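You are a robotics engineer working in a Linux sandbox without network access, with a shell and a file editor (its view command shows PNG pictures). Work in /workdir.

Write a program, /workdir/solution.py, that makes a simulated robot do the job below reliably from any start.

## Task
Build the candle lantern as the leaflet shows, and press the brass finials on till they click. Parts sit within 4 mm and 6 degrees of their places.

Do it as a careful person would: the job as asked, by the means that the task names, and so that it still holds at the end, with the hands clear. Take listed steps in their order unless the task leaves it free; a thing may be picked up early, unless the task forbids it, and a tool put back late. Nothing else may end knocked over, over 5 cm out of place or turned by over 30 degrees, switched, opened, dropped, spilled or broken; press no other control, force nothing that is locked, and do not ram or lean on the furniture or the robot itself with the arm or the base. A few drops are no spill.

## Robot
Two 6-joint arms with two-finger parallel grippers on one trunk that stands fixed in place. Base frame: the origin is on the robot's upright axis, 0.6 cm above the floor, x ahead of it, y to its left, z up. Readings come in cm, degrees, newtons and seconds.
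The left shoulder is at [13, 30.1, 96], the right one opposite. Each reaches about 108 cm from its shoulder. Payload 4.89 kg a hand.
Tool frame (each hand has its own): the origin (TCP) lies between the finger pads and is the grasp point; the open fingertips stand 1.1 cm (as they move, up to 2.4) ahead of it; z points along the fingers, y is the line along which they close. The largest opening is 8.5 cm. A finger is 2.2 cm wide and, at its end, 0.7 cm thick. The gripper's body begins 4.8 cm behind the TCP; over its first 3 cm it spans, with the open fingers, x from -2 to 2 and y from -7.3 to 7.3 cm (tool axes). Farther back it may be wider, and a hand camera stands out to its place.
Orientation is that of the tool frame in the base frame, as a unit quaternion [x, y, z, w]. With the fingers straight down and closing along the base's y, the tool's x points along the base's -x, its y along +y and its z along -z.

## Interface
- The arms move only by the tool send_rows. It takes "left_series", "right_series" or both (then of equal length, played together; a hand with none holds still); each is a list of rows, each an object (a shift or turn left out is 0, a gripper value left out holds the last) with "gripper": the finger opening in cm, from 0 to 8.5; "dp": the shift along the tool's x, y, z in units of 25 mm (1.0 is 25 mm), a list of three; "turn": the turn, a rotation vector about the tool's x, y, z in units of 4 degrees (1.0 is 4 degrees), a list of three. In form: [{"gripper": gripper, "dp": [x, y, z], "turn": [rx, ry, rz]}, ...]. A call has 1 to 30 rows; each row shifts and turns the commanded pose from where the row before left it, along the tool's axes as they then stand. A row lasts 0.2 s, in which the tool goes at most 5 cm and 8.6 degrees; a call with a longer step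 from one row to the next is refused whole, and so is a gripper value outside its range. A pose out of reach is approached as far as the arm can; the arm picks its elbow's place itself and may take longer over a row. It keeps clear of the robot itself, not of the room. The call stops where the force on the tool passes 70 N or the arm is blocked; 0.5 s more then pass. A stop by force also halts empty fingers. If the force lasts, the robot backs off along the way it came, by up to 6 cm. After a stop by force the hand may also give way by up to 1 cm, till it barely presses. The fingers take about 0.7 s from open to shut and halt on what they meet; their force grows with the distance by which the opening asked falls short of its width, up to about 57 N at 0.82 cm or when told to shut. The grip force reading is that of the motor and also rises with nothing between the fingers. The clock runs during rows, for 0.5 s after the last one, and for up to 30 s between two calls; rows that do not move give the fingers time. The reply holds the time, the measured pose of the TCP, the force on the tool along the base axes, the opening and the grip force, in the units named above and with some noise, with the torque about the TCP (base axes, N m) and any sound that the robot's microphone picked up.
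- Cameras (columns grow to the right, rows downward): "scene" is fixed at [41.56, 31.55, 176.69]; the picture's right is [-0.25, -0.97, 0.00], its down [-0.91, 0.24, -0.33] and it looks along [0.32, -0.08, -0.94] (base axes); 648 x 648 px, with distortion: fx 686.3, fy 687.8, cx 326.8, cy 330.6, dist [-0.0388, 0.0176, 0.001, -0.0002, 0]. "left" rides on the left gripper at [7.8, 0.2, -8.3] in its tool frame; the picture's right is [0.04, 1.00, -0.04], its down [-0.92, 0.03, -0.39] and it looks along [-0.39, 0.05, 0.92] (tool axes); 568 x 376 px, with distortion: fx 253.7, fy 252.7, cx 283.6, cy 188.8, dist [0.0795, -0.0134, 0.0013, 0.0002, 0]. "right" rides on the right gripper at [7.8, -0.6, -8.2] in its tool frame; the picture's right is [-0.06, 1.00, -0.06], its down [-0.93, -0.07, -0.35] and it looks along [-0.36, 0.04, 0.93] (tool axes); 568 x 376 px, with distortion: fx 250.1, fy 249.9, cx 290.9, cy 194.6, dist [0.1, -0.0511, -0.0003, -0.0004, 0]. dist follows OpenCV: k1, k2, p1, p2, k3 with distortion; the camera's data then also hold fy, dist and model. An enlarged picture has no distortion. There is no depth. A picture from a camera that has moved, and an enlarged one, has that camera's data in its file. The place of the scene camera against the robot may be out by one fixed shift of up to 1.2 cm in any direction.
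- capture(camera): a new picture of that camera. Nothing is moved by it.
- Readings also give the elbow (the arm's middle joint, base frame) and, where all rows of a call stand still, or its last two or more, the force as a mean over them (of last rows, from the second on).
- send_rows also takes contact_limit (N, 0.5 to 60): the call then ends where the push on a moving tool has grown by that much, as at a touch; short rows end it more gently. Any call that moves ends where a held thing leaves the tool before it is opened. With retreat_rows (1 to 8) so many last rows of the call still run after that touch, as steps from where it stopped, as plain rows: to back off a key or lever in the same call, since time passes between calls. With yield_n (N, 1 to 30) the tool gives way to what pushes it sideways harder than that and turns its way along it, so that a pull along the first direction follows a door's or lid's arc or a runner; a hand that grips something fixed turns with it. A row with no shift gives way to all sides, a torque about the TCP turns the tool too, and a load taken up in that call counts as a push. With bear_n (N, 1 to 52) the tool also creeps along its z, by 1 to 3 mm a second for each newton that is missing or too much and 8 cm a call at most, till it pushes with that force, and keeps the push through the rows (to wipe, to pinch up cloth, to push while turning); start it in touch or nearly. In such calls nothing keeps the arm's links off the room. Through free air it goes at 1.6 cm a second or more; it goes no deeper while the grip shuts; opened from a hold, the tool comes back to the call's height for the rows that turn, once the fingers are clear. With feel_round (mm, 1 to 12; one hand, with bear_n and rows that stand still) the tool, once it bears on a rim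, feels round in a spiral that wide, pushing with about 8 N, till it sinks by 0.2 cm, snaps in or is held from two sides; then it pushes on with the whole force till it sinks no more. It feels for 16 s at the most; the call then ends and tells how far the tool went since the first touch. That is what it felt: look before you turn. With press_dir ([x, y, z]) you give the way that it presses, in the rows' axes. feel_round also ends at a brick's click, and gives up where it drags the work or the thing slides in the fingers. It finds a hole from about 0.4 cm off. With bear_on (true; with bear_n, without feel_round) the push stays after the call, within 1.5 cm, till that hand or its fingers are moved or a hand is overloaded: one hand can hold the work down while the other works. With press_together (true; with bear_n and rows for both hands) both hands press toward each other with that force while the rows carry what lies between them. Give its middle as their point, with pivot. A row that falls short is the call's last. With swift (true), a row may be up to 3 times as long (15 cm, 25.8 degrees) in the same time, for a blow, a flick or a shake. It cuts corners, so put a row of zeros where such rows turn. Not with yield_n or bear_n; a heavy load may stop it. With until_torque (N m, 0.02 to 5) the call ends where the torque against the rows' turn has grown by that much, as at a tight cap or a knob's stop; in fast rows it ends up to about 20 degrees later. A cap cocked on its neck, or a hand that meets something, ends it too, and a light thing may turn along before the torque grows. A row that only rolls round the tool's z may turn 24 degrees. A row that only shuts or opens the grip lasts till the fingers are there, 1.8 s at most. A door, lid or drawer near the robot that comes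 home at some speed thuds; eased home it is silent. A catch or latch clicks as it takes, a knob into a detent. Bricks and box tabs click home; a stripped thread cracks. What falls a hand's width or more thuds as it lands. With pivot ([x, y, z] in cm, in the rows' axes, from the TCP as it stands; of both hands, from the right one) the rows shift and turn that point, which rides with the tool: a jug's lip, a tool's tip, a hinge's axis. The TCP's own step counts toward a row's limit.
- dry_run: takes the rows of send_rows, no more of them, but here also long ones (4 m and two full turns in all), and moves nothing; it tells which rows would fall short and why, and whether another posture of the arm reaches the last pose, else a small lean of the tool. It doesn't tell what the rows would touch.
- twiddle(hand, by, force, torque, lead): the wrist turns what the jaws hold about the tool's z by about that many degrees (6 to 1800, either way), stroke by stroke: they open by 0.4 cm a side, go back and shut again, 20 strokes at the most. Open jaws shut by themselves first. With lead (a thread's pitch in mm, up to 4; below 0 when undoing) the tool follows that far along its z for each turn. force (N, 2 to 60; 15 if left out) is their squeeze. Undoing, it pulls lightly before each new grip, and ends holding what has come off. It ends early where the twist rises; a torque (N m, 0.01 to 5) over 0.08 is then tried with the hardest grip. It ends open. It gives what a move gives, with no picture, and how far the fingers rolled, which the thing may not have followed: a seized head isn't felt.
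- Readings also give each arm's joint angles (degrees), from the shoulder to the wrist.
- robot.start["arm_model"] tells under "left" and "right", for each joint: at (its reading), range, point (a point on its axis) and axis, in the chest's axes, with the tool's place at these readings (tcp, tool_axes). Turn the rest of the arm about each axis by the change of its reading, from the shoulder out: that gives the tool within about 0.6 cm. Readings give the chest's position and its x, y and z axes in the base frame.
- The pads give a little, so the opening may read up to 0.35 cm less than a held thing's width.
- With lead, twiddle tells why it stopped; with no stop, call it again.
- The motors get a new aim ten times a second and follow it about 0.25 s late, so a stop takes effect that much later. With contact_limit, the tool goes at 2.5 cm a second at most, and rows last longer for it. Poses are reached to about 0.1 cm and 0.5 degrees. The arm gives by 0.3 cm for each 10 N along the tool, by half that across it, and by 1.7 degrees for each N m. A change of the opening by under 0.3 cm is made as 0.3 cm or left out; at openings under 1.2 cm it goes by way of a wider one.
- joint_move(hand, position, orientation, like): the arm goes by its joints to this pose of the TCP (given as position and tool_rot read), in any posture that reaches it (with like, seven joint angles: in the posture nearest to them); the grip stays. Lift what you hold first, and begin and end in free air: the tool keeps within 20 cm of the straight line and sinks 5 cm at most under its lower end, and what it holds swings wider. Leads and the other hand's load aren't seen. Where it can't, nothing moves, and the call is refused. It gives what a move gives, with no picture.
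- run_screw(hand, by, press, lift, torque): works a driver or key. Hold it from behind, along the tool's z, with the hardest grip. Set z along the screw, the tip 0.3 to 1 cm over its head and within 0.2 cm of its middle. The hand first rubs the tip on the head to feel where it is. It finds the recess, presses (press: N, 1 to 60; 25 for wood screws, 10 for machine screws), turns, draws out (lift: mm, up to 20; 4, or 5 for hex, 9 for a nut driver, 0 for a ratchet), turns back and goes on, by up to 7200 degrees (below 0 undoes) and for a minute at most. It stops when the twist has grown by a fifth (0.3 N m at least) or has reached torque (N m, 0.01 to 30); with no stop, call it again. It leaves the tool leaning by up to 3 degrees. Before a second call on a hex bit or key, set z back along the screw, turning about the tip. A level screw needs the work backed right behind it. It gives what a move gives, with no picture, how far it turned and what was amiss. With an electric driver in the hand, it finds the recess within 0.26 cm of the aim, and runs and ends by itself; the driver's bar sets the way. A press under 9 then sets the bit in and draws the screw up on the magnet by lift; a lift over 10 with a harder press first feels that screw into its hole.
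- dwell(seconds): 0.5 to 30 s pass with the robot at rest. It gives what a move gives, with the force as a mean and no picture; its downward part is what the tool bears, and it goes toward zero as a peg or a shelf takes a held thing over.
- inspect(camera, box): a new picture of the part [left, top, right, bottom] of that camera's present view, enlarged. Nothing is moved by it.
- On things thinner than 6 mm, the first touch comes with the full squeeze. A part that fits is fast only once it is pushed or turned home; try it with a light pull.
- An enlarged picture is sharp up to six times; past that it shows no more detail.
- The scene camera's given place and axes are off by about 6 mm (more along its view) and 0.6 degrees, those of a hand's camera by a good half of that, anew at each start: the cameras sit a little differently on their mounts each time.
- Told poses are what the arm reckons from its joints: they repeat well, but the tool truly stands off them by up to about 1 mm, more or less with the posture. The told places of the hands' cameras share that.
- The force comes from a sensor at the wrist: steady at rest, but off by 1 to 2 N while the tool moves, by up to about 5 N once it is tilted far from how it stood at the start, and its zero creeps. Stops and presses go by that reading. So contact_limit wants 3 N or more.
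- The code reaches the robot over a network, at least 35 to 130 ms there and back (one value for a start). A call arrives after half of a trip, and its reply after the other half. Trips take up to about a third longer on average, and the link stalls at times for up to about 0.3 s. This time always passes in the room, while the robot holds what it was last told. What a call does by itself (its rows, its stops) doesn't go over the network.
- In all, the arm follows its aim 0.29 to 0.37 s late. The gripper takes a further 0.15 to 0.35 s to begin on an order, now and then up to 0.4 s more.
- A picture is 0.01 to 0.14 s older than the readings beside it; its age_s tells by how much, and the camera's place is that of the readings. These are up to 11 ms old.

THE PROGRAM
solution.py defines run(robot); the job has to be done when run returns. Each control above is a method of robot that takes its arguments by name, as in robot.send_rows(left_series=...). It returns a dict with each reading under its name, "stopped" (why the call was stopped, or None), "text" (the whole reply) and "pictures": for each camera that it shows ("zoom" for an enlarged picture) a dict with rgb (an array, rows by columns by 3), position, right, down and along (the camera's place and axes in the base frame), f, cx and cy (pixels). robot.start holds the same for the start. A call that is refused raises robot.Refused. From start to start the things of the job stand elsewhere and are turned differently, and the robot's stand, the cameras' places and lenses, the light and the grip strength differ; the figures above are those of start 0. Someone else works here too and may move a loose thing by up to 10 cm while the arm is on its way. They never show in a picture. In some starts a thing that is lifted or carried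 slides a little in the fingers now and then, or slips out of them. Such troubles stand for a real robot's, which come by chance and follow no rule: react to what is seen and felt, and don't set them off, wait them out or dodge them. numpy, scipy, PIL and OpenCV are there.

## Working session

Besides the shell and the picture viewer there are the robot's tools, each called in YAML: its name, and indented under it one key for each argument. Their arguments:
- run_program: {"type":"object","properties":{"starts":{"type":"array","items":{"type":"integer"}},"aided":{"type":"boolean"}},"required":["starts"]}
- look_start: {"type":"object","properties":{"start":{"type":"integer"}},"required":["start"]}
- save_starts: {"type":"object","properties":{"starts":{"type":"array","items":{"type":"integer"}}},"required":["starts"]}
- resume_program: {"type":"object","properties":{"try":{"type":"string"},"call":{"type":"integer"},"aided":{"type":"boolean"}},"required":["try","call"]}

Start 0 reads:
time_s: 0.0
left_position: [38.82, 45.88, 109.9]
left_tool_rot: [0.0, 1.0, 0.0, 0.0]
left_force: [0.0, 0.0, 0.0]
left_moment: [0.0, 0.0, 0.0]
left_width: 8.53
left_grip_force: 0.1
left_joint angles: [-30.6, -26.5, 0.0, 116.4, 89.9, 90.0, -30.7]
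left_elbow: [-10.0, 31.72, 134.0]
right_position: [55.98, -2.64, 108.49]
right_tool_rot: [0.0, 1.0, 0.0, 0.0]
right_force: [0.0, 0.0, 0.0]
right_moment: [0.0, 0.0, 0.0]
right_width: 8.53
right_grip_force: 0.1
right_joint angles: [26.1, 18.0, 0.0, 77.4, 95.4, 90.0, 26.0]
right_elbow: [17.49, -35.59, 136.4]
chest position: [0.0, -0.01, 95.99]
chest axes: [[1.0, 0.0, 0.0], [0.0, 1.0, 0.0], [0.0, 0.0, 1.0]]
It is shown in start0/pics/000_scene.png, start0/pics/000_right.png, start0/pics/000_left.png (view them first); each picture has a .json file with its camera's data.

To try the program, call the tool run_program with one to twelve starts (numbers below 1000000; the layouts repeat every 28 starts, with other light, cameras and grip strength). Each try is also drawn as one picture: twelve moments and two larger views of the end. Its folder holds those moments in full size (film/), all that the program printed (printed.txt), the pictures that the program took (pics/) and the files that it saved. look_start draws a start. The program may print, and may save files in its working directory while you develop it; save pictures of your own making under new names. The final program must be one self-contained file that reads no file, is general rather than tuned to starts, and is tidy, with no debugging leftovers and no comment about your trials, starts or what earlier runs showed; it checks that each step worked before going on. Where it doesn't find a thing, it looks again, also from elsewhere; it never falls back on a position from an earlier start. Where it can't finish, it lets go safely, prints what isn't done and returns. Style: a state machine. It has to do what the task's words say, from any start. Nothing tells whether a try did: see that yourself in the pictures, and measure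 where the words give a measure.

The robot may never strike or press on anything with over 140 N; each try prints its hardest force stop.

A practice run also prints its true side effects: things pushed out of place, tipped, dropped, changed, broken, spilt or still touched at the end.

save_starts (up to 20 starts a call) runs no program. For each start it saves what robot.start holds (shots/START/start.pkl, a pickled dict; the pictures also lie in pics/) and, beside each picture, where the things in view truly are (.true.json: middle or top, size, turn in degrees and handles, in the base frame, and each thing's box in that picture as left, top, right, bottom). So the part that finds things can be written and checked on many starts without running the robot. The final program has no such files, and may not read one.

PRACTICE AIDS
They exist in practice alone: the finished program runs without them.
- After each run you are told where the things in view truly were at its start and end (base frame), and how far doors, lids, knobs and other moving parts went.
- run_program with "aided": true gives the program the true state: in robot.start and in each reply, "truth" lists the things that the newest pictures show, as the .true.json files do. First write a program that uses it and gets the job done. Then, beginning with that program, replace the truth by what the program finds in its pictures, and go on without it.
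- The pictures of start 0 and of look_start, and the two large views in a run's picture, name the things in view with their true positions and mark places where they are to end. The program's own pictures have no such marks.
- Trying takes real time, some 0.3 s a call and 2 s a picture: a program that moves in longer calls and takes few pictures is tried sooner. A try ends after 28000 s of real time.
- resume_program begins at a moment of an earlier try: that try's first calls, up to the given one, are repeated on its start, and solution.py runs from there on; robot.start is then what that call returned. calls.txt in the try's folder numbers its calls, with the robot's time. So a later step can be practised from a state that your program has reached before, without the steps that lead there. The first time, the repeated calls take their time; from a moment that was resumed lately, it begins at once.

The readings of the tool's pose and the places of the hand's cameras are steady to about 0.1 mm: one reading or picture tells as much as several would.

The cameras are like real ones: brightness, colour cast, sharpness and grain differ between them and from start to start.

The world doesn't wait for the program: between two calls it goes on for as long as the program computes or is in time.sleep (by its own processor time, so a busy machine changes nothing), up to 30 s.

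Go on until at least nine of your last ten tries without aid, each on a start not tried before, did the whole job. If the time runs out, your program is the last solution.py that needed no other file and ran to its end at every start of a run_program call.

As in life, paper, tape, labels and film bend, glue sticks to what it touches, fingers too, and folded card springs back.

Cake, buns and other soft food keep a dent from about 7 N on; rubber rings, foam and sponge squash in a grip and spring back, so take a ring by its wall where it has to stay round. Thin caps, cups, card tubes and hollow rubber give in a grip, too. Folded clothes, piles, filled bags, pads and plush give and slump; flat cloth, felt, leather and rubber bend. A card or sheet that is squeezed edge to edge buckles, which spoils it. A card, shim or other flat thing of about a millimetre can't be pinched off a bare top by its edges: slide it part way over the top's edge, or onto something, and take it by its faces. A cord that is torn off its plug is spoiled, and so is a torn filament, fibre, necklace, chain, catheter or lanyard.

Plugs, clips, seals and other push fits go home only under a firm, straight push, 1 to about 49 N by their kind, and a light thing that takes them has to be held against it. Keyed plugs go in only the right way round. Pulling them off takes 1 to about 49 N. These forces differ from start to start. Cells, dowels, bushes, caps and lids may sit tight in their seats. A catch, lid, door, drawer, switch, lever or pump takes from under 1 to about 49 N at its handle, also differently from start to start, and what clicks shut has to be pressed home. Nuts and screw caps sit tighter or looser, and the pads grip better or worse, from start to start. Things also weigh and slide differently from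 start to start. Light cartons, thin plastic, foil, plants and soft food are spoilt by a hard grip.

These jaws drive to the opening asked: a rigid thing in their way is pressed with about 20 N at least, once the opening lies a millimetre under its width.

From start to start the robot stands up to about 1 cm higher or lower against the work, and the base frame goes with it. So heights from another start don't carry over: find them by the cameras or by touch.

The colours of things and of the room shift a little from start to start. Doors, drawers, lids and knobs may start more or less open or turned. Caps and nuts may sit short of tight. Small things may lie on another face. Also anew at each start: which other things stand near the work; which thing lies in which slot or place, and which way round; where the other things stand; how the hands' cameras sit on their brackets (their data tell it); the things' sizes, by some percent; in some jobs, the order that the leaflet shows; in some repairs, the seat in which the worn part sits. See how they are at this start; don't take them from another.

```bash
cd /workdir; ls -laR . | head -50; cat start0/pics/*.json; nproc; free -g; python3 -V
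```

```text
.:
total 16
drwxr-xr-x  4 agent agent 4096 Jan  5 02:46 .
drwxr-xr-x 22 root  root  4096 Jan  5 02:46 ..
drwxr-xr-x  2 agent agent 4096 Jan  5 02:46 pics
drwxr-xr-x  3 agent agent 4096 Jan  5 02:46 start0

./pics:
total 8
drwxr-xr-x 2 agent agent 4096 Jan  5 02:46 .
drwxr-xr-x 4 agent agent 4096 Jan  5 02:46 ..

./start0:
total 12
drwxr-xr-x 3 agent agent 4096 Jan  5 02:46 .
drwxr-xr-x 4 agent agent 4096 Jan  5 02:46 ..
drwxr-xr-x 2 agent agent 4096 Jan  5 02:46 pics

./start0/pics:
total 1120
drwxr-xr-x 2 agent agent   4096 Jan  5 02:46 .
drwxr-xr-x 3 agent agent   4096 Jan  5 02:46 ..
-rw-r--r-- 1 agent agent    271 Jan  1  1970 000_left.json
-rw-r--r-- 1 agent agent 271096 Jan  1  1970 000_left.png
-rw-r--r-- 1 agent agent    271 Jan  1  1970 000_right.json
-rw-r--r-- 1 agent agent 273135 Jan  1  1970 000_right.png
-rw-r--r-- 1 agent agent    273 Jan  1  1970 000_scene.json
-rw-r--r-- 1 agent agent 575049 Jan  1  1970 000_scene.png
{"position": [31.19, 46.06, 118.17], "right": [-0.0441, 0.9983, 0.0378], "down": [0.921, 0.026, 0.3885], "along": [0.3869, 0.052, -0.9207], "f": 253.7, "cx": 283.6, "cy": 188.8, "fy": 252.7, "dist": [0.0795, -0.0134, 0.0013, 0.0002, 0], "model": "radial", "age_s": 0.043}{"position": [48.22, -3.06, 116.64], "right": [0.0563, 0.9966, 0.061], "down": [0.9326, -0.0743, 0.353], "along": [0.3564, 0.0369, -0.9336], "f": 250.1, "cx": 290.9, "cy": 194.6, "fy": 249.9, "dist": [0.1, -0.0511, -0.0003, -0.0004, 0], "model": "radial", "age_s": 0.036}{"position": [41.56, 31.55, 176.69], "right": [-0.2505, -0.9681, 0.0], "down": [-0.913, 0.2362, -0.3326], "along": [0.322, -0.0833, -0.9431], "f": 686.3, "cx": 326.8, "cy": 330.6, "fy": 687.8, "dist": [-0.0388, 0.0176, 0.001, -0.0002, 0], "model": "radial", "age_s": 0.046}2
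               total        used        free      shared  buff/cache   available
Mem:               3           0           3           0           0           3
Swap:              0           0           0
Python 3.13.15
```

View /workdir/start0/pics/000_scene.png

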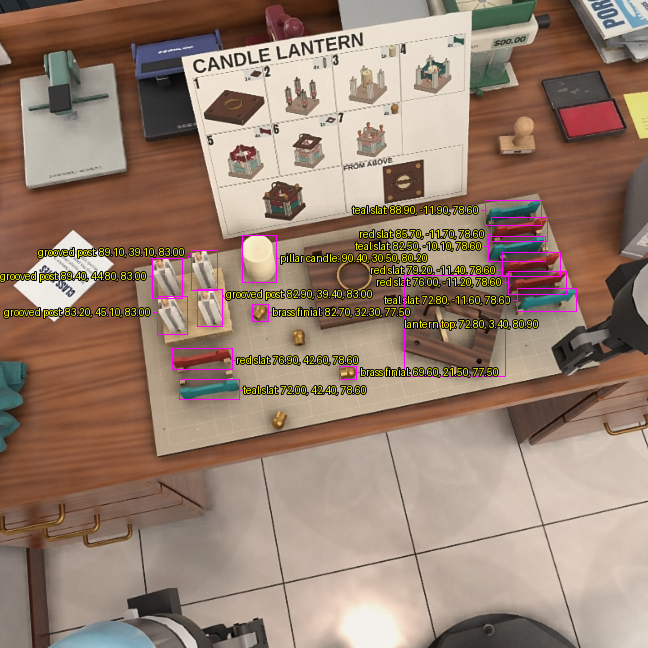

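View /workdir/start0/pics/000_right.png

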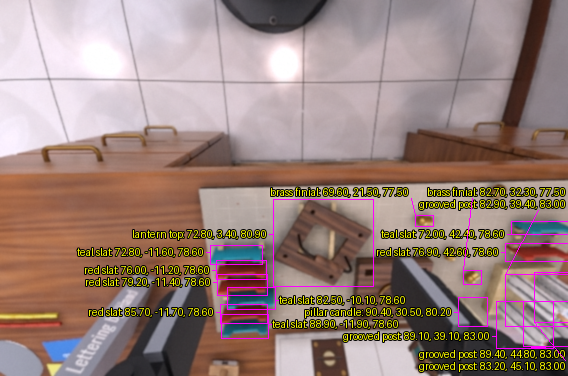

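View /workdir/start0/pics/000_left.png

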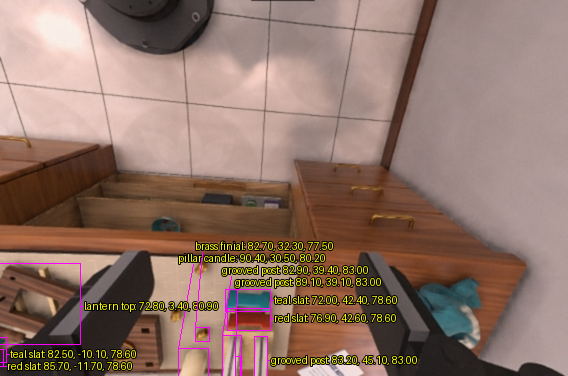

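save_starts:
  starts: [0,1,2,3,4,5,6,7,8,9,10,11]

```text
shots/0: start.pkl, pics/000_scene.true.json, pics/000_right.true.json, pics/000_left.true.json
shots/1: start.pkl, pics/000_scene.true.json, pics/000_right.true.json, pics/000_left.true.json
shots/2: start.pkl, pics/000_scene.true.json, pics/000_right.true.json, pics/000_left.true.json
shots/3: start.pkl, pics/000_scene.true.json, pics/000_right.true.json, pics/000_left.true.json
shots/4: start.pkl, pics/000_scene.true.json, pics/000_right.true.json, pics/000_left.true.json
shots/5: start.pkl, pics/000_scene.true.json, pics/000_right.true.json, pics/000_left.true.json
shots/6: start.pkl, pics/000_scene.true.json, pics/000_right.true.json, pics/000_left.true.json
shots/7: start.pkl, pics/000_scene.true.json, pics/000_right.true.json, pics/000_left.true.json
shots/8: start.pkl, pics/000_scene.true.json, pics/000_right.true.json, pics/000_left.true.json
shots/9: start.pkl, pics/000_scene.true.json, pics/000_right.true.json, pics/000_left.true.json
shots/10: start.pkl, pics/000_scene.true.json, pics/000_right.true.json, pics/000_left.true.json
shots/11: start.pkl, pics/000_scene.true.json, pics/000_right.true.json, pics/000_left.true.json
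```

```bash
cd /workdir; cat > solution.py <<'E'
import numpy as np
from PIL import Image
def run(robot):
    print({k:v for k,v in robot.start.items() if k!='pictures'})
    boxes=[[180,10,480,240],[190,50,300,160],[260,45,370,155],[330,30,440,140],[385,25,495,135],[195,110,305,220],[260,95,370,205],[320,85,430,195],[230,140,340,250],[350,125,460,235],
    [140,235,250,345],[295,220,415,340],[395,280,515,400],[470,185,600,315],[230,225,340,335],[150,320,270,440],[250,310,380,440]]
    for i,b in enumerate(boxes):
        r=robot.inspect(camera='scene',box=b)
        if i==0: print({k:v for k,v in r.items() if k!='pictures'}); print({k:(v if k!='rgb' else v.shape) for k,v in r['pictures']['zoom'].items()})
E
```

```text
(no output)
```

run_program:
  starts: [0]
  aided: true

```text
start 0: the program ran to its end; ended at 2 s after 17 calls; force stops 0; side effects: none; picture: runs/002_start0/film.png
truly, at the start (base frame, cm): grooved post middle [89.4, 44.8, 83.0], turned 87.0 degrees; grooved post middle [89.1, 39.1, 83.0], turned 87.0 degrees; grooved post middle [83.2, 45.1, 83.0], turned 88.0 degrees; grooved post middle [82.9, 39.4, 83.0], turned 174.0 degrees; teal slat middle [72.0, 42.4, 78.6], turned -94.0 degrees; teal slat middle [82.5, -10.1, 78.6], turned 87.0 degrees; teal slat middle [72.8, -11.6, 78.6], turned 87.0 degrees; teal slat middle [88.9, -11.9, 78.6], turned -93.0 degrees; red slat middle [76.9, 42.6, 78.6], turned -93.0 degrees; red slat middle [79.2, -11.4, 78.6], turned 87.0 degrees; red slat middle [76.0, -11.2, 78.6], turned 87.0 degrees; red slat middle [85.7, -11.7, 78.6], turned -93.0 degrees; pillar candle middle [90.4, 30.5, 80.2], turned 78.0 degrees; lantern top middle [72.8, 3.4, 80.9], turned 58.0 degrees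; brass finial middle [82.7, 32.3, 77.5], turned 129.0 degrees; brass finial middle [69.6, 21.5, 77.5], turned 83.0 degrees
truly, at the end (base frame, cm): grooved post middle [89.4, 44.8, 83.0], turned 87.0 degrees; grooved post middle [89.1, 39.1, 83.0], turned 87.0 degrees; grooved post middle [83.2, 45.1, 83.0], turned 88.0 degrees; grooved post middle [82.9, 39.4, 83.0], turned 174.0 degrees; teal slat middle [72.0, 42.4, 78.6], turned -94.0 degrees; teal slat middle [82.5, -10.1, 78.6], turned 87.0 degrees; teal slat middle [72.8, -11.6, 78.6], turned 87.0 degrees; teal slat middle [88.9, -11.9, 78.6], turned -93.0 degrees; red slat middle [76.9, 42.6, 78.6], turned -93.0 degrees; red slat middle [79.2, -11.4, 78.6], turned 87.0 degrees; red slat middle [76.0, -11.2, 78.6], turned 87.0 degrees; red slat middle [85.7, -11.7, 78.6], turned -93.0 degrees; pillar candle middle [90.4, 30.5, 80.2], turned 78.0 degrees; lantern top middle [72.8, 3.4, 80.9], turned 58.0 degrees; brass finial middle [82.7, 32.3, 77.5], turned 129.0 degrees; brass finial middle [69.6, 21.5, 77.5], turned 83.0 degrees
e, 'text': '2.14 times; it has an f, cx and cy of its own', '2.14 times; it has an f, cx and cy of its own': '', 'truth': [{'name': 'grooved post', 'centre': [89.4, 44.8, 83.0], 'size': [2.3, 2.3, 12.2], 'yaw': 87.0, 'tilt': 0, 'foot_top_z': [76.9, 89.1]}, {'name': 'grooved post', 'centre': [89.1, 39.1, 83.0], 'size': [2.3, 2.3, 12.2], 'yaw': 87.0, 'tilt': 0, 'foot_top_z': [76.9, 89.1]}, {'name': 'grooved post', 'centre': [83.2, 45.1, 83.0], 'size': [2.3, 2.3, 12.2], 'yaw': 88.0, 'tilt': 0, 'foot_top_z': [76.9, 89.1]}, {'name': 'grooved post', 'centre': [82.9, 39.4, 83.0], 'size': [2.3, 2.3, 12.2], 'yaw': 174.0, 'tilt': 0, 'foot_top_z': [76.9, 89.1]}, {'name': 'teal slat', 'centre':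 [72.0, 42.4, 78.6], 'size': [8.4, 0.6, 4.3], 'yaw': -94.0, 'tilt': 0, 'foot_top_z': [76.5, 80.8]}, {'name': 'teal slat', 'centre': [82.5, -10.1, 78.6], 'size': [8.4, 0.6, 4.3], 'yaw': 87.0, 'tilt': 0, 'foot_top_z': [76.5, 80.8]}, {'name': 'teal slat', 'centre': [72.8, -11.6, 78.6], 'size': [8.4, 0.6, 4.3], 'yaw': 87.0, 'tilt': 0, 'foot_top_z': [76.5, 80.8]}, {'name': 'teal slat', 'centre': [88.9, -11.9, 78.6], 'size': [8.4, 0.6, 4.3], 'yaw': -93.0, 'tilt': 0, 'foot_top_z': [76.5, 80.8]}, {'name': 'red slat', 'centre': [76.9, 42.6, 78.6], 'size': [8.4, 0.6, 4.3], 'yaw': -93.0, 'tilt': 0, 'foot_top_z': [76.5, 80.8]}, {'name': 'red slat', 'centre': [79.2, -11.4, 78.6], 'size': [8.4, 0.6, 4.3], 'yaw': 87.0, 'tilt': 0, 'foot_top_z': [76.5, 80.8]}, {'name': 'red slat', 'centre': [76.0, -11.2, 78.6], 'size': [8.4, 0.6, 4.3], 'yaw': 87.0, 'tilt': 0, 'foot_top_z': [76.5, 80.8]}, {'name': 'red slat', 'centre': [85.7, -11.7, 78.6], 'size': [8.4, 0.6, 4.3], 'yaw': -93.0, 'tilt': 0, 'foot_top_z': [76.5, 80.8]}, {'name': 'pillar candle', 'centre': [90.4, 30.5, 80.2], 'size': [4.7, 4.7, 7.4], 'yaw': 78.0, 'tilt': 0, 'foot_top_z': [76.5, 83.9]}, {'name': 'lantern top', 'centre': [72.8, 3.4, 80.9], 'size': [13.1, 13.1, 6.9], 'yaw': 58.0, 'tilt': 0, 'foot_top_z': [77.4, 84.3]}, {'name': 'brass finial', 'centre': [82.7, 32.3, 77.5], 'size': [2.0, 2.0, 2.4], 'yaw': 129.0, 'tilt': 90, 'foot_top_z': [76.5, 78.5]}, {'name': 'brass finial', 'centre': [69.6, 21.5, 77.5], 'size': [2.0, 2.0, 2.4], 'yaw': 83.0, 'tilt': 90, 'foot_top_z': [76.5, 78.5]}]}
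{'position': array([ 41.56,  31.55, 176.69]), 'right': array([-0.2505, -0.9681,  0.    ]), 'down': array([-0.913 ,  0.2362, -0.3326]), 'along': array([ 0.322 , -0.0833, -0.9431]), 'f': 1467.4, 'cx': 316.9, 'cy': 721.9, 'age_s': 0.035, 'rgb': (648, 648, 3)}
```

```bash
cd /workdir; ls -R runs/002_start0 shots/0; head -c 4000 runs/002_start0/printed.txt; echo; cat shots/0/pics/000_scene.true.json; cat runs/002_start0/calls.txt
```

```text
runs/002_start0:
calls.txt
film
film.png
pics
printed.txt
solution.py

runs/002_start0/film:
00_0s.png
01_0s.png
02_0s.png
03_0s.png
04_0s.png
05_0s.png
06_2s.png
07_2s.png
08_2s.png
09_2s.png
10_2s.png
11_2s.png

runs/002_start0/pics:
000_left.json
000_left.png
000_right.json
000_right.png
000_scene.json
000_scene.png
001_zoom.json
001_zoom.png
002_zoom.json
002_zoom.png
003_zoom.json
003_zoom.png
004_zoom.json
004_zoom.png
005_zoom.json
005_zoom.png
006_zoom.json
006_zoom.png
007_zoom.json
007_zoom.png
008_zoom.json
008_zoom.png
009_zoom.json
009_zoom.png
010_zoom.json
010_zoom.png
011_zoom.json
011_zoom.png
012_zoom.json
012_zoom.png
013_zoom.json
013_zoom.png
014_zoom.json
014_zoom.png
015_zoom.json
015_zoom.png
016_zoom.json
016_zoom.png
017_zoom.json
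017_zoom.png

shots/0:
pics
start.pkl

shots/0/pics:
000_left.json
000_left.png
000_left.true.json
000_right.json
000_right.png
000_right.true.json
000_scene.json
000_scene.png
000_scene.true.json
{'stopped': None, 'text': 'time_s: 0.0\nleft_position: [38.82, 45.88, 109.9]\nleft_tool_rot: [0.0, 1.0, 0.0, 0.0]\nleft_force: [0.0, 0.0, 0.0]\nleft_moment: [0.0, 0.0, 0.0]\nleft_width: 8.53\nleft_grip_force: 0.1\nleft_joint angles: [-30.6, -26.5, 0.0, 116.4, 89.9, 90.0, -30.7]\nleft_elbow: [-10.0, 31.72, 134.0]\nright_position: [55.98, -2.64, 108.49]\nright_tool_rot: [0.0, 1.0, 0.0, 0.0]\nright_force: [0.0, 0.0, 0.0]\nright_moment: [0.0, 0.0, 0.0]\nright_width: 8.53\nright_grip_force: 0.1\nright_joint angles: [26.1, 18.0, 0.0, 77.4, 95.4, 90.0, 26.0]\nright_elbow: [17.49, -35.59, 136.4]\nchest position: [0.0, -0.01, 95.99]\nchest axes: [[1.0, 0.0, 0.0], [0.0, 1.0, 0.0], [0.0, 0.0, 1.0]]', 'time_s': 0.0, 'left_position': [38.82, 45.88, 109.9], 'left_tool_rot': [0.0, 1.0, 0.0, 0.0], 'left_force': [0.0, 0.0, 0.0], 'left_moment': [0.0, 0.0, 0.0], 'left_width': 8.53, 'left_grip_force': 0.1, 'left_joint angles': [-30.6, -26.5, 0.0, 116.4, 89.9, 90.0, -30.7], 'left_elbow': [-10.0, 31.72, 134.0], 'right_position': [55.98, -2.64, 108.49], 'right_tool_rot': [0.0, 1.0, 0.0, 0.0], 'right_force': [0.0, 0.0, 0.0], 'right_moment': [0.0, 0.0, 0.0], 'right_width': 8.53, 'right_grip_force': 0.1, 'right_joint angles': [26.1, 18.0, 0.0, 77.4, 95.4, 90.0, 26.0], 'right_elbow': [17.49, -35.59, 136.4], 'chest position': [0.0, -0.01, 95.99], 'chest axes': [[1.0, 0.0, 0.0], [0.0, 1.0, 0.0], [0.0, 0.0, 1.0]], 'truth': [{'name': 'grooved post', 'centre': [89.4, 44.8, 83.0], 'size': [2.3, 2.3, 12.2], 'yaw': 87.0, 'tilt': 0, 'foot_top_z': [76.9, 89.1]}, {'name': 'grooved post', 'centre': [89.1, 39.1, 83.0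], 'size': [2.3, 2.3, 12.2], 'yaw': 87.0, 'tilt': 0, 'foot_top_z': [76.9, 89.1]}, {'name': 'grooved post', 'centre': [83.2, 45.1, 83.0], 'size': [2.3, 2.3, 12.2], 'yaw': 88.0, 'tilt': 0, 'foot_top_z': [76.9, 89.1]}, {'name': 'grooved post', 'centre': [82.9, 39.4, 83.0], 'size': [2.3, 2.3, 12.2], 'yaw': 174.0, 'tilt': 0, 'foot_top_z': [76.9, 89.1]}, {'name': 'teal slat', 'centre': [72.0, 42.4, 78.6], 'size': [8.4, 0.6, 4.3], 'yaw': -94.0, 'tilt': 0, 'foot_top_z': [76.5, 80.8]}, {'name': 'teal slat', 'centre': [82.5, -10.1, 78.6], 'size': [8.4, 0.6, 4.3], 'yaw': 87.0, 'tilt': 0, 'foot_top_z': [76.5, 80.8]}, {'name': 'teal slat', 'centre': [72.8, -11.6, 78.6], 'size': [8.4, 0.6, 4.3], 'yaw': 87.0, 'tilt': 0, 'foot_top_z': [76.5, 80.8]}, {'name': 'teal slat', 'centre': [88.9, -11.9, 78.6], 'size': [8.4, 0.6, 4.3], 'yaw': -93.0, 'tilt': 0, 'foot_top_z': [76.5, 80.8]}, {'name': 'red slat', 'centre': [76.9, 42.6, 78.6], 'size': [8.4, 0.6, 4.3], 'yaw': -93.0, 'tilt': 0, 'foot_top_z': [76.5, 80.8]}, {'name': 'red slat', 'centre': [79.2, -11.4, 78.6], 'size': [8.4, 0.6, 4.3], 'yaw': 87.0, 'tilt': 0, 'foot_top_z': [76.5, 80.8]}, {'name': 'red slat', 'centre': [76.0, -11.2, 78.6], 'size': [8.4, 0.6, 4.3], 'yaw': 87.0, 'tilt': 0, 'foot_top_z': [76.5, 80.8]}, {'name': 'red slat', 'centre': [85.7, -11.7, 78.6], 'size': [8.4, 0.6, 4.3], 'yaw': -93.0, 'tilt': 0, 'foot_top_z': [76.5, 80.8]}, {'name': 'pillar candle', 'centre': [90.4, 30.5, 80.2], 'size': [4.7, 4.7, 7.4], 'yaw': 78.0, 'tilt': 0, 'foot_top_z': [76.5, 83.9]}, {'name': 'lantern top', 'centre': [72.8, 3.4, 80.9], 'size': [13.1, 13.1, 6.9], 'yaw': 58.0, 'tilt': 0, 'foot_top_z': [77.4, 84.3]}, {'name': 'brass finial', 'centre': [82.7, 32.3, 77.5], 'size': [2.0, 2.0, 2.4], 'yaw': 129.0, 'tilt': 90, 'foot_top_z': [76.5, 78.5]}, {'name':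 'brass finial', 'centre': [69.6, 21.5, 77.5], 'size': [2.0, 2.0, 2.4], 'yaw': 83.0, 'tilt': 90, 'foot_top_z': [76.5, 78.5]}], 'arm_model': {'left': {'at': [-30.64, -26.54, 0.0, 116.4, 89.88, 90.0, -30.66], 'range': [[-170.0, 170.0], [-95.0, 112.0], [0.0, 0.0], [2.0, 164.0], [-66.0, 273.0], [-170.0, 170.0], [-175.0, 175.0]], 'point': [[6.0, 42.0, 0.0], [13.03, 30.13, 0.0], [13.03, 30.13, 0.0], [-9.98, 31.72, 38.02], [23.75, 51.7, 38.11], [30.22, 40.77, 38.11], [38.83, 45.87, 28.12]], 'axis': [[0.0, 0.0, -1.0], [-0.5097, 0.8603, 0.0], [0.0, 0.0, 0.0], [-0.5097, 0.8603, 0.0], [0.5097,
{"time_s": 0.0, "things": [{"name": "grooved post", "centre": [89.4, 44.8, 83.0], "size": [2.3, 2.3, 12.2], "yaw": 87.0, "tilt": 0, "foot_top_z": [76.9, 89.1], "box": [152, 258, 182, 298]}, {"name": "grooved post", "centre": [89.1, 39.1, 83.0], "size": [2.3, 2.3, 12.2], "yaw": 87.0, "tilt": 0, "foot_top_z": [76.9, 89.1], "box": [191, 250, 217, 290]}, {"name": "grooved post", "centre": [83.2, 45.1, 83.0], "size": [2.3, 2.3, 12.2], "yaw": 88.0, "tilt": 0, "foot_top_z": [76.9, 89.1], "box": [157, 296, 187, 334]}, {"name": "grooved post", "centre": [82.9, 39.4, 83.0], "size": [2.3, 2.3, 12.2], "yaw": 174.0, "tilt": 0, "foot_top_z": [76.9, 89.1], "box": [197, 289, 222, 326]}, {"name": "teal slat", "centre": [72.0, 42.4, 78.6], "size": [8.4, 0.6, 4.3], "yaw": -94.0, "tilt": 0, "foot_top_z": [76.5, 80.8], "box": [179, 379, 239, 399]}, {"name": "teal slat", "centre": [82.5, -10.1, 78.6], "size": [8.4, 0.6, 4.3], "yaw": 87.0, "tilt": 0, "foot_top_z": [76.5, 80.8], "box": [488, 236, 545, 261]}, {"name": "teal slat", "centre": [72.8, -11.6, 78.6], "size": [8.4, 0.6, 4.3], "yaw": 87.0, "tilt": 0, "foot_top_z": [76.5, 80.8], "box": [517, 288, 576, 311]}, {"name": "teal slat", "centre": [88.9, -11.9, 78.6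], "size": [8.4, 0.6, 4.3], "yaw": -93.0, "tilt": 0, "foot_top_z": [76.5, 80.8], "box": [485, 200, 541, 225]}, {"name": "red slat", "centre": [76.9, 42.6, 78.6], "size": [8.4, 0.6, 4.3], "yaw": -93.0, "tilt": 0, "foot_top_z": [76.5, 80.8], "box": [172, 348, 232, 369]}, {"name": "red slat", "centre": [79.2, -11.4, 78.6], "size": [8.4, 0.6, 4.3], "yaw": 87.0, "tilt": 0, "foot_top_z": [76.5, 80.8], "box": [502, 252, 560, 276]}, {"name": "red slat", "centre": [76.0, -11.2, 78.6], "size": [8.4, 0.6, 4.3], "yaw": 87.0, "tilt": 0, "foot_top_z": [76.5, 80.8], "box": [508, 271, 566, 294]}, {"name": "red slat", "centre": [85.7, -11.7, 78.6], "size": [8.4, 0.6, 4.3], "yaw": -93.0, "tilt": 0, "foot_top_z": [76.5, 80.8], "box": [491, 217, 547, 241]}, {"name": "pillar candle", "centre": [90.4, 30.5, 80.2], "size": [4.7, 4.7, 7.4], "yaw": 78.0, "tilt": 0, "foot_top_z": [76.5, 83.9], "box": [242, 235, 276, 282]}, {"name": "lantern top", "centre": [72.8, 3.4, 80.9], "size": [13.1, 13.1, 6.9], "yaw": 58.0, "tilt": 0, "foot_top_z": [77.4, 84.3], "box": [404, 275, 505, 376]}, {"name": "brass finial", "centre": [82.7, 32.3, 77.5], "size": [2.0, 2.0, 2.4], "yaw": 129.0, "tilt": 90, "foot_top_z": [76.5, 78.5], "box": [252, 304, 268, 321]}, {"name": "brass finial", "centre": [69.6, 21.5, 77.5], "size": [2.0, 2.0, 2.4], "yaw": 83.0, "tilt": 90, "foot_top_z": [76.5, 78.5], "box": [339, 366, 356, 379]}]}1 0.1 s inspect
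2 0.2 s inspect
3 0.4 s inspect
4 0.5 s inspect
5 0.7 s inspect
6 0.8 s inspect
7 0.9 s inspect
8 1.1 s inspect
9 1.2 s inspect
10 1.3 s inspect
11 1.4 s inspect
12 1.5 s inspect
13 1.6 s inspect
14 1.8 s inspect
15 1.9 s inspect
16 2.0 s inspect
17 2.2 s inspect
```

```bash
cd /workdir; mkdir -p tmp; cat > mont.py <<'E'
import sys
from PIL import Image
def mont(files,out,cols=3,scale=1.0):
    ims=[Image.open(f).convert('RGB') if isinstance(f,str) else Image.fromarray(f) for f in files]
    if scale!=1: ims=[i.resize((int(i.width*scale),int(i.height*scale)),Image.LANCZOS) for i in ims]
    w=max(i.width for i in ims);h=max(i.height for i in ims)
    rows=(len(ims)+cols-1)//cols
    M=Image.new('RGB',(w*cols,h*rows))
    for k,i in enumerate(ims): M.paste(i,((k%cols)*w,(k//cols)*h))
    M.save(out)
if __name__=='__main__':
    mont(sys.argv[4:],sys.argv[1],int(sys.argv[2]),float(sys.argv[3]))
E
P=runs/002_start0/pics; python3 mont.py tmp/a.png 3 0.8 $P/00[2-9]_zoom.png $P/010_zoom.png; python3 mont.py tmp/b.png 3 0.9 $P/01[1-6]_zoom.png; python3 -c "
import pickle
s=pickle.load(open('shots/0/start.pkl','rb'));print(s['arm_model']); print(s.keys()); print({k:v for k,v in s['pictures']['left'].items() if k!='rgb'})"
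```

```text
{'left': {'at': [-30.64, -26.54, 0.0, 116.4, 89.88, 90.0, -30.66], 'range': [[-170.0, 170.0], [-95.0, 112.0], [0.0, 0.0], [2.0, 164.0], [-66.0, 273.0], [-170.0, 170.0], [-175.0, 175.0]], 'point': [[6.0, 42.0, 0.0], [13.03, 30.13, 0.0], [13.03, 30.13, 0.0], [-9.98, 31.72, 38.02], [23.75, 51.7, 38.11], [30.22, 40.77, 38.11], [38.83, 45.87, 28.12]], 'axis': [[0.0, 0.0, -1.0], [-0.5097, 0.8603, 0.0], [0.0, 0.0, 0.0], [-0.5097, 0.8603, 0.0], [0.5097, -0.8603, 0.0], [0.8603, 0.5097, 0.0003], [-0.0002, -0.0002, 1.0]], 'slides': [False, False, False, False, False, False, False], 'tcp': [38.83, 45.87, 13.91], 'tool_axes': [[-1.0, 0.0002, -0.0002], [0.0002, 1.0, 0.0002], [0.0002, 0.0002, -1.0]]}, 'right': {'at': [26.06, 18.05, 0.0, 77.39, 95.42, 89.99, 26.05], 'range': [[-170.0, 170.0], [-95.0, 112.0], [0.0, 0.0], [2.0, 164.0], [-66.0, 273.0], [-170.0, 170.0], [-175.0, 175.0]], 'point': [[6.0, -42.0, 0.0], [-0.06, -29.6, 0.0], [-0.06, -29.6, 0.0], [17.52, -35.59, 40.41], [52.58, -18.45, 36.7], [47.0, -7.04, 36.7], [55.98, -2.64, 26.7]], 'axis': [[0.0, 0.0, 1.0], [-0.4393, 0.8984, 0.0], [0.0, 0.0, 0.0], [-0.4393, 0.8984, 0.0], [0.4393, -0.8984, 0.0], [-0.8984, -0.4393, 0.0002], [-0.0002, 0.0, -1.0]], 'slides': [False, False, False, False, False, False, False], 'tcp': [55.98, -2.64, 12.49], 'tool_axes': [[-1.0, -0.0002, 0.0002], [-0.0002, 1.0, 0.0], [-0.0002, 0.0, -1.0]]}}
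dict_keys(['stopped', 'text', 'time_s', 'left_position', 'left_tool_rot', 'left_force', 'left_moment', 'left_width', 'left_grip_force', 'left_joint angles', 'left_elbow', 'right_position', 'right_tool_rot', 'right_force', 'right_moment', 'right_width', 'right_grip_force', 'right_joint angles', 'right_elbow', 'chest position', 'chest axes', 'pictures', 'arm_model'])
{'position': array([ 31.19,  46.06, 118.17]), 'right': array([-0.0441,  0.9983,  0.0378]), 'down': array([0.921 , 0.026 , 0.3885]), 'along': array([ 0.3869,  0.052 , -0.9207]), 'f': 253.7, 'cx': 283.6, 'cy': 188.8, 'fy': 252.7, 'dist': array([ 0.0795, -0.0134,  0.0013,  0.0002,  0.    ]), 'model': 'radial', 'age_s': 0.043}
```

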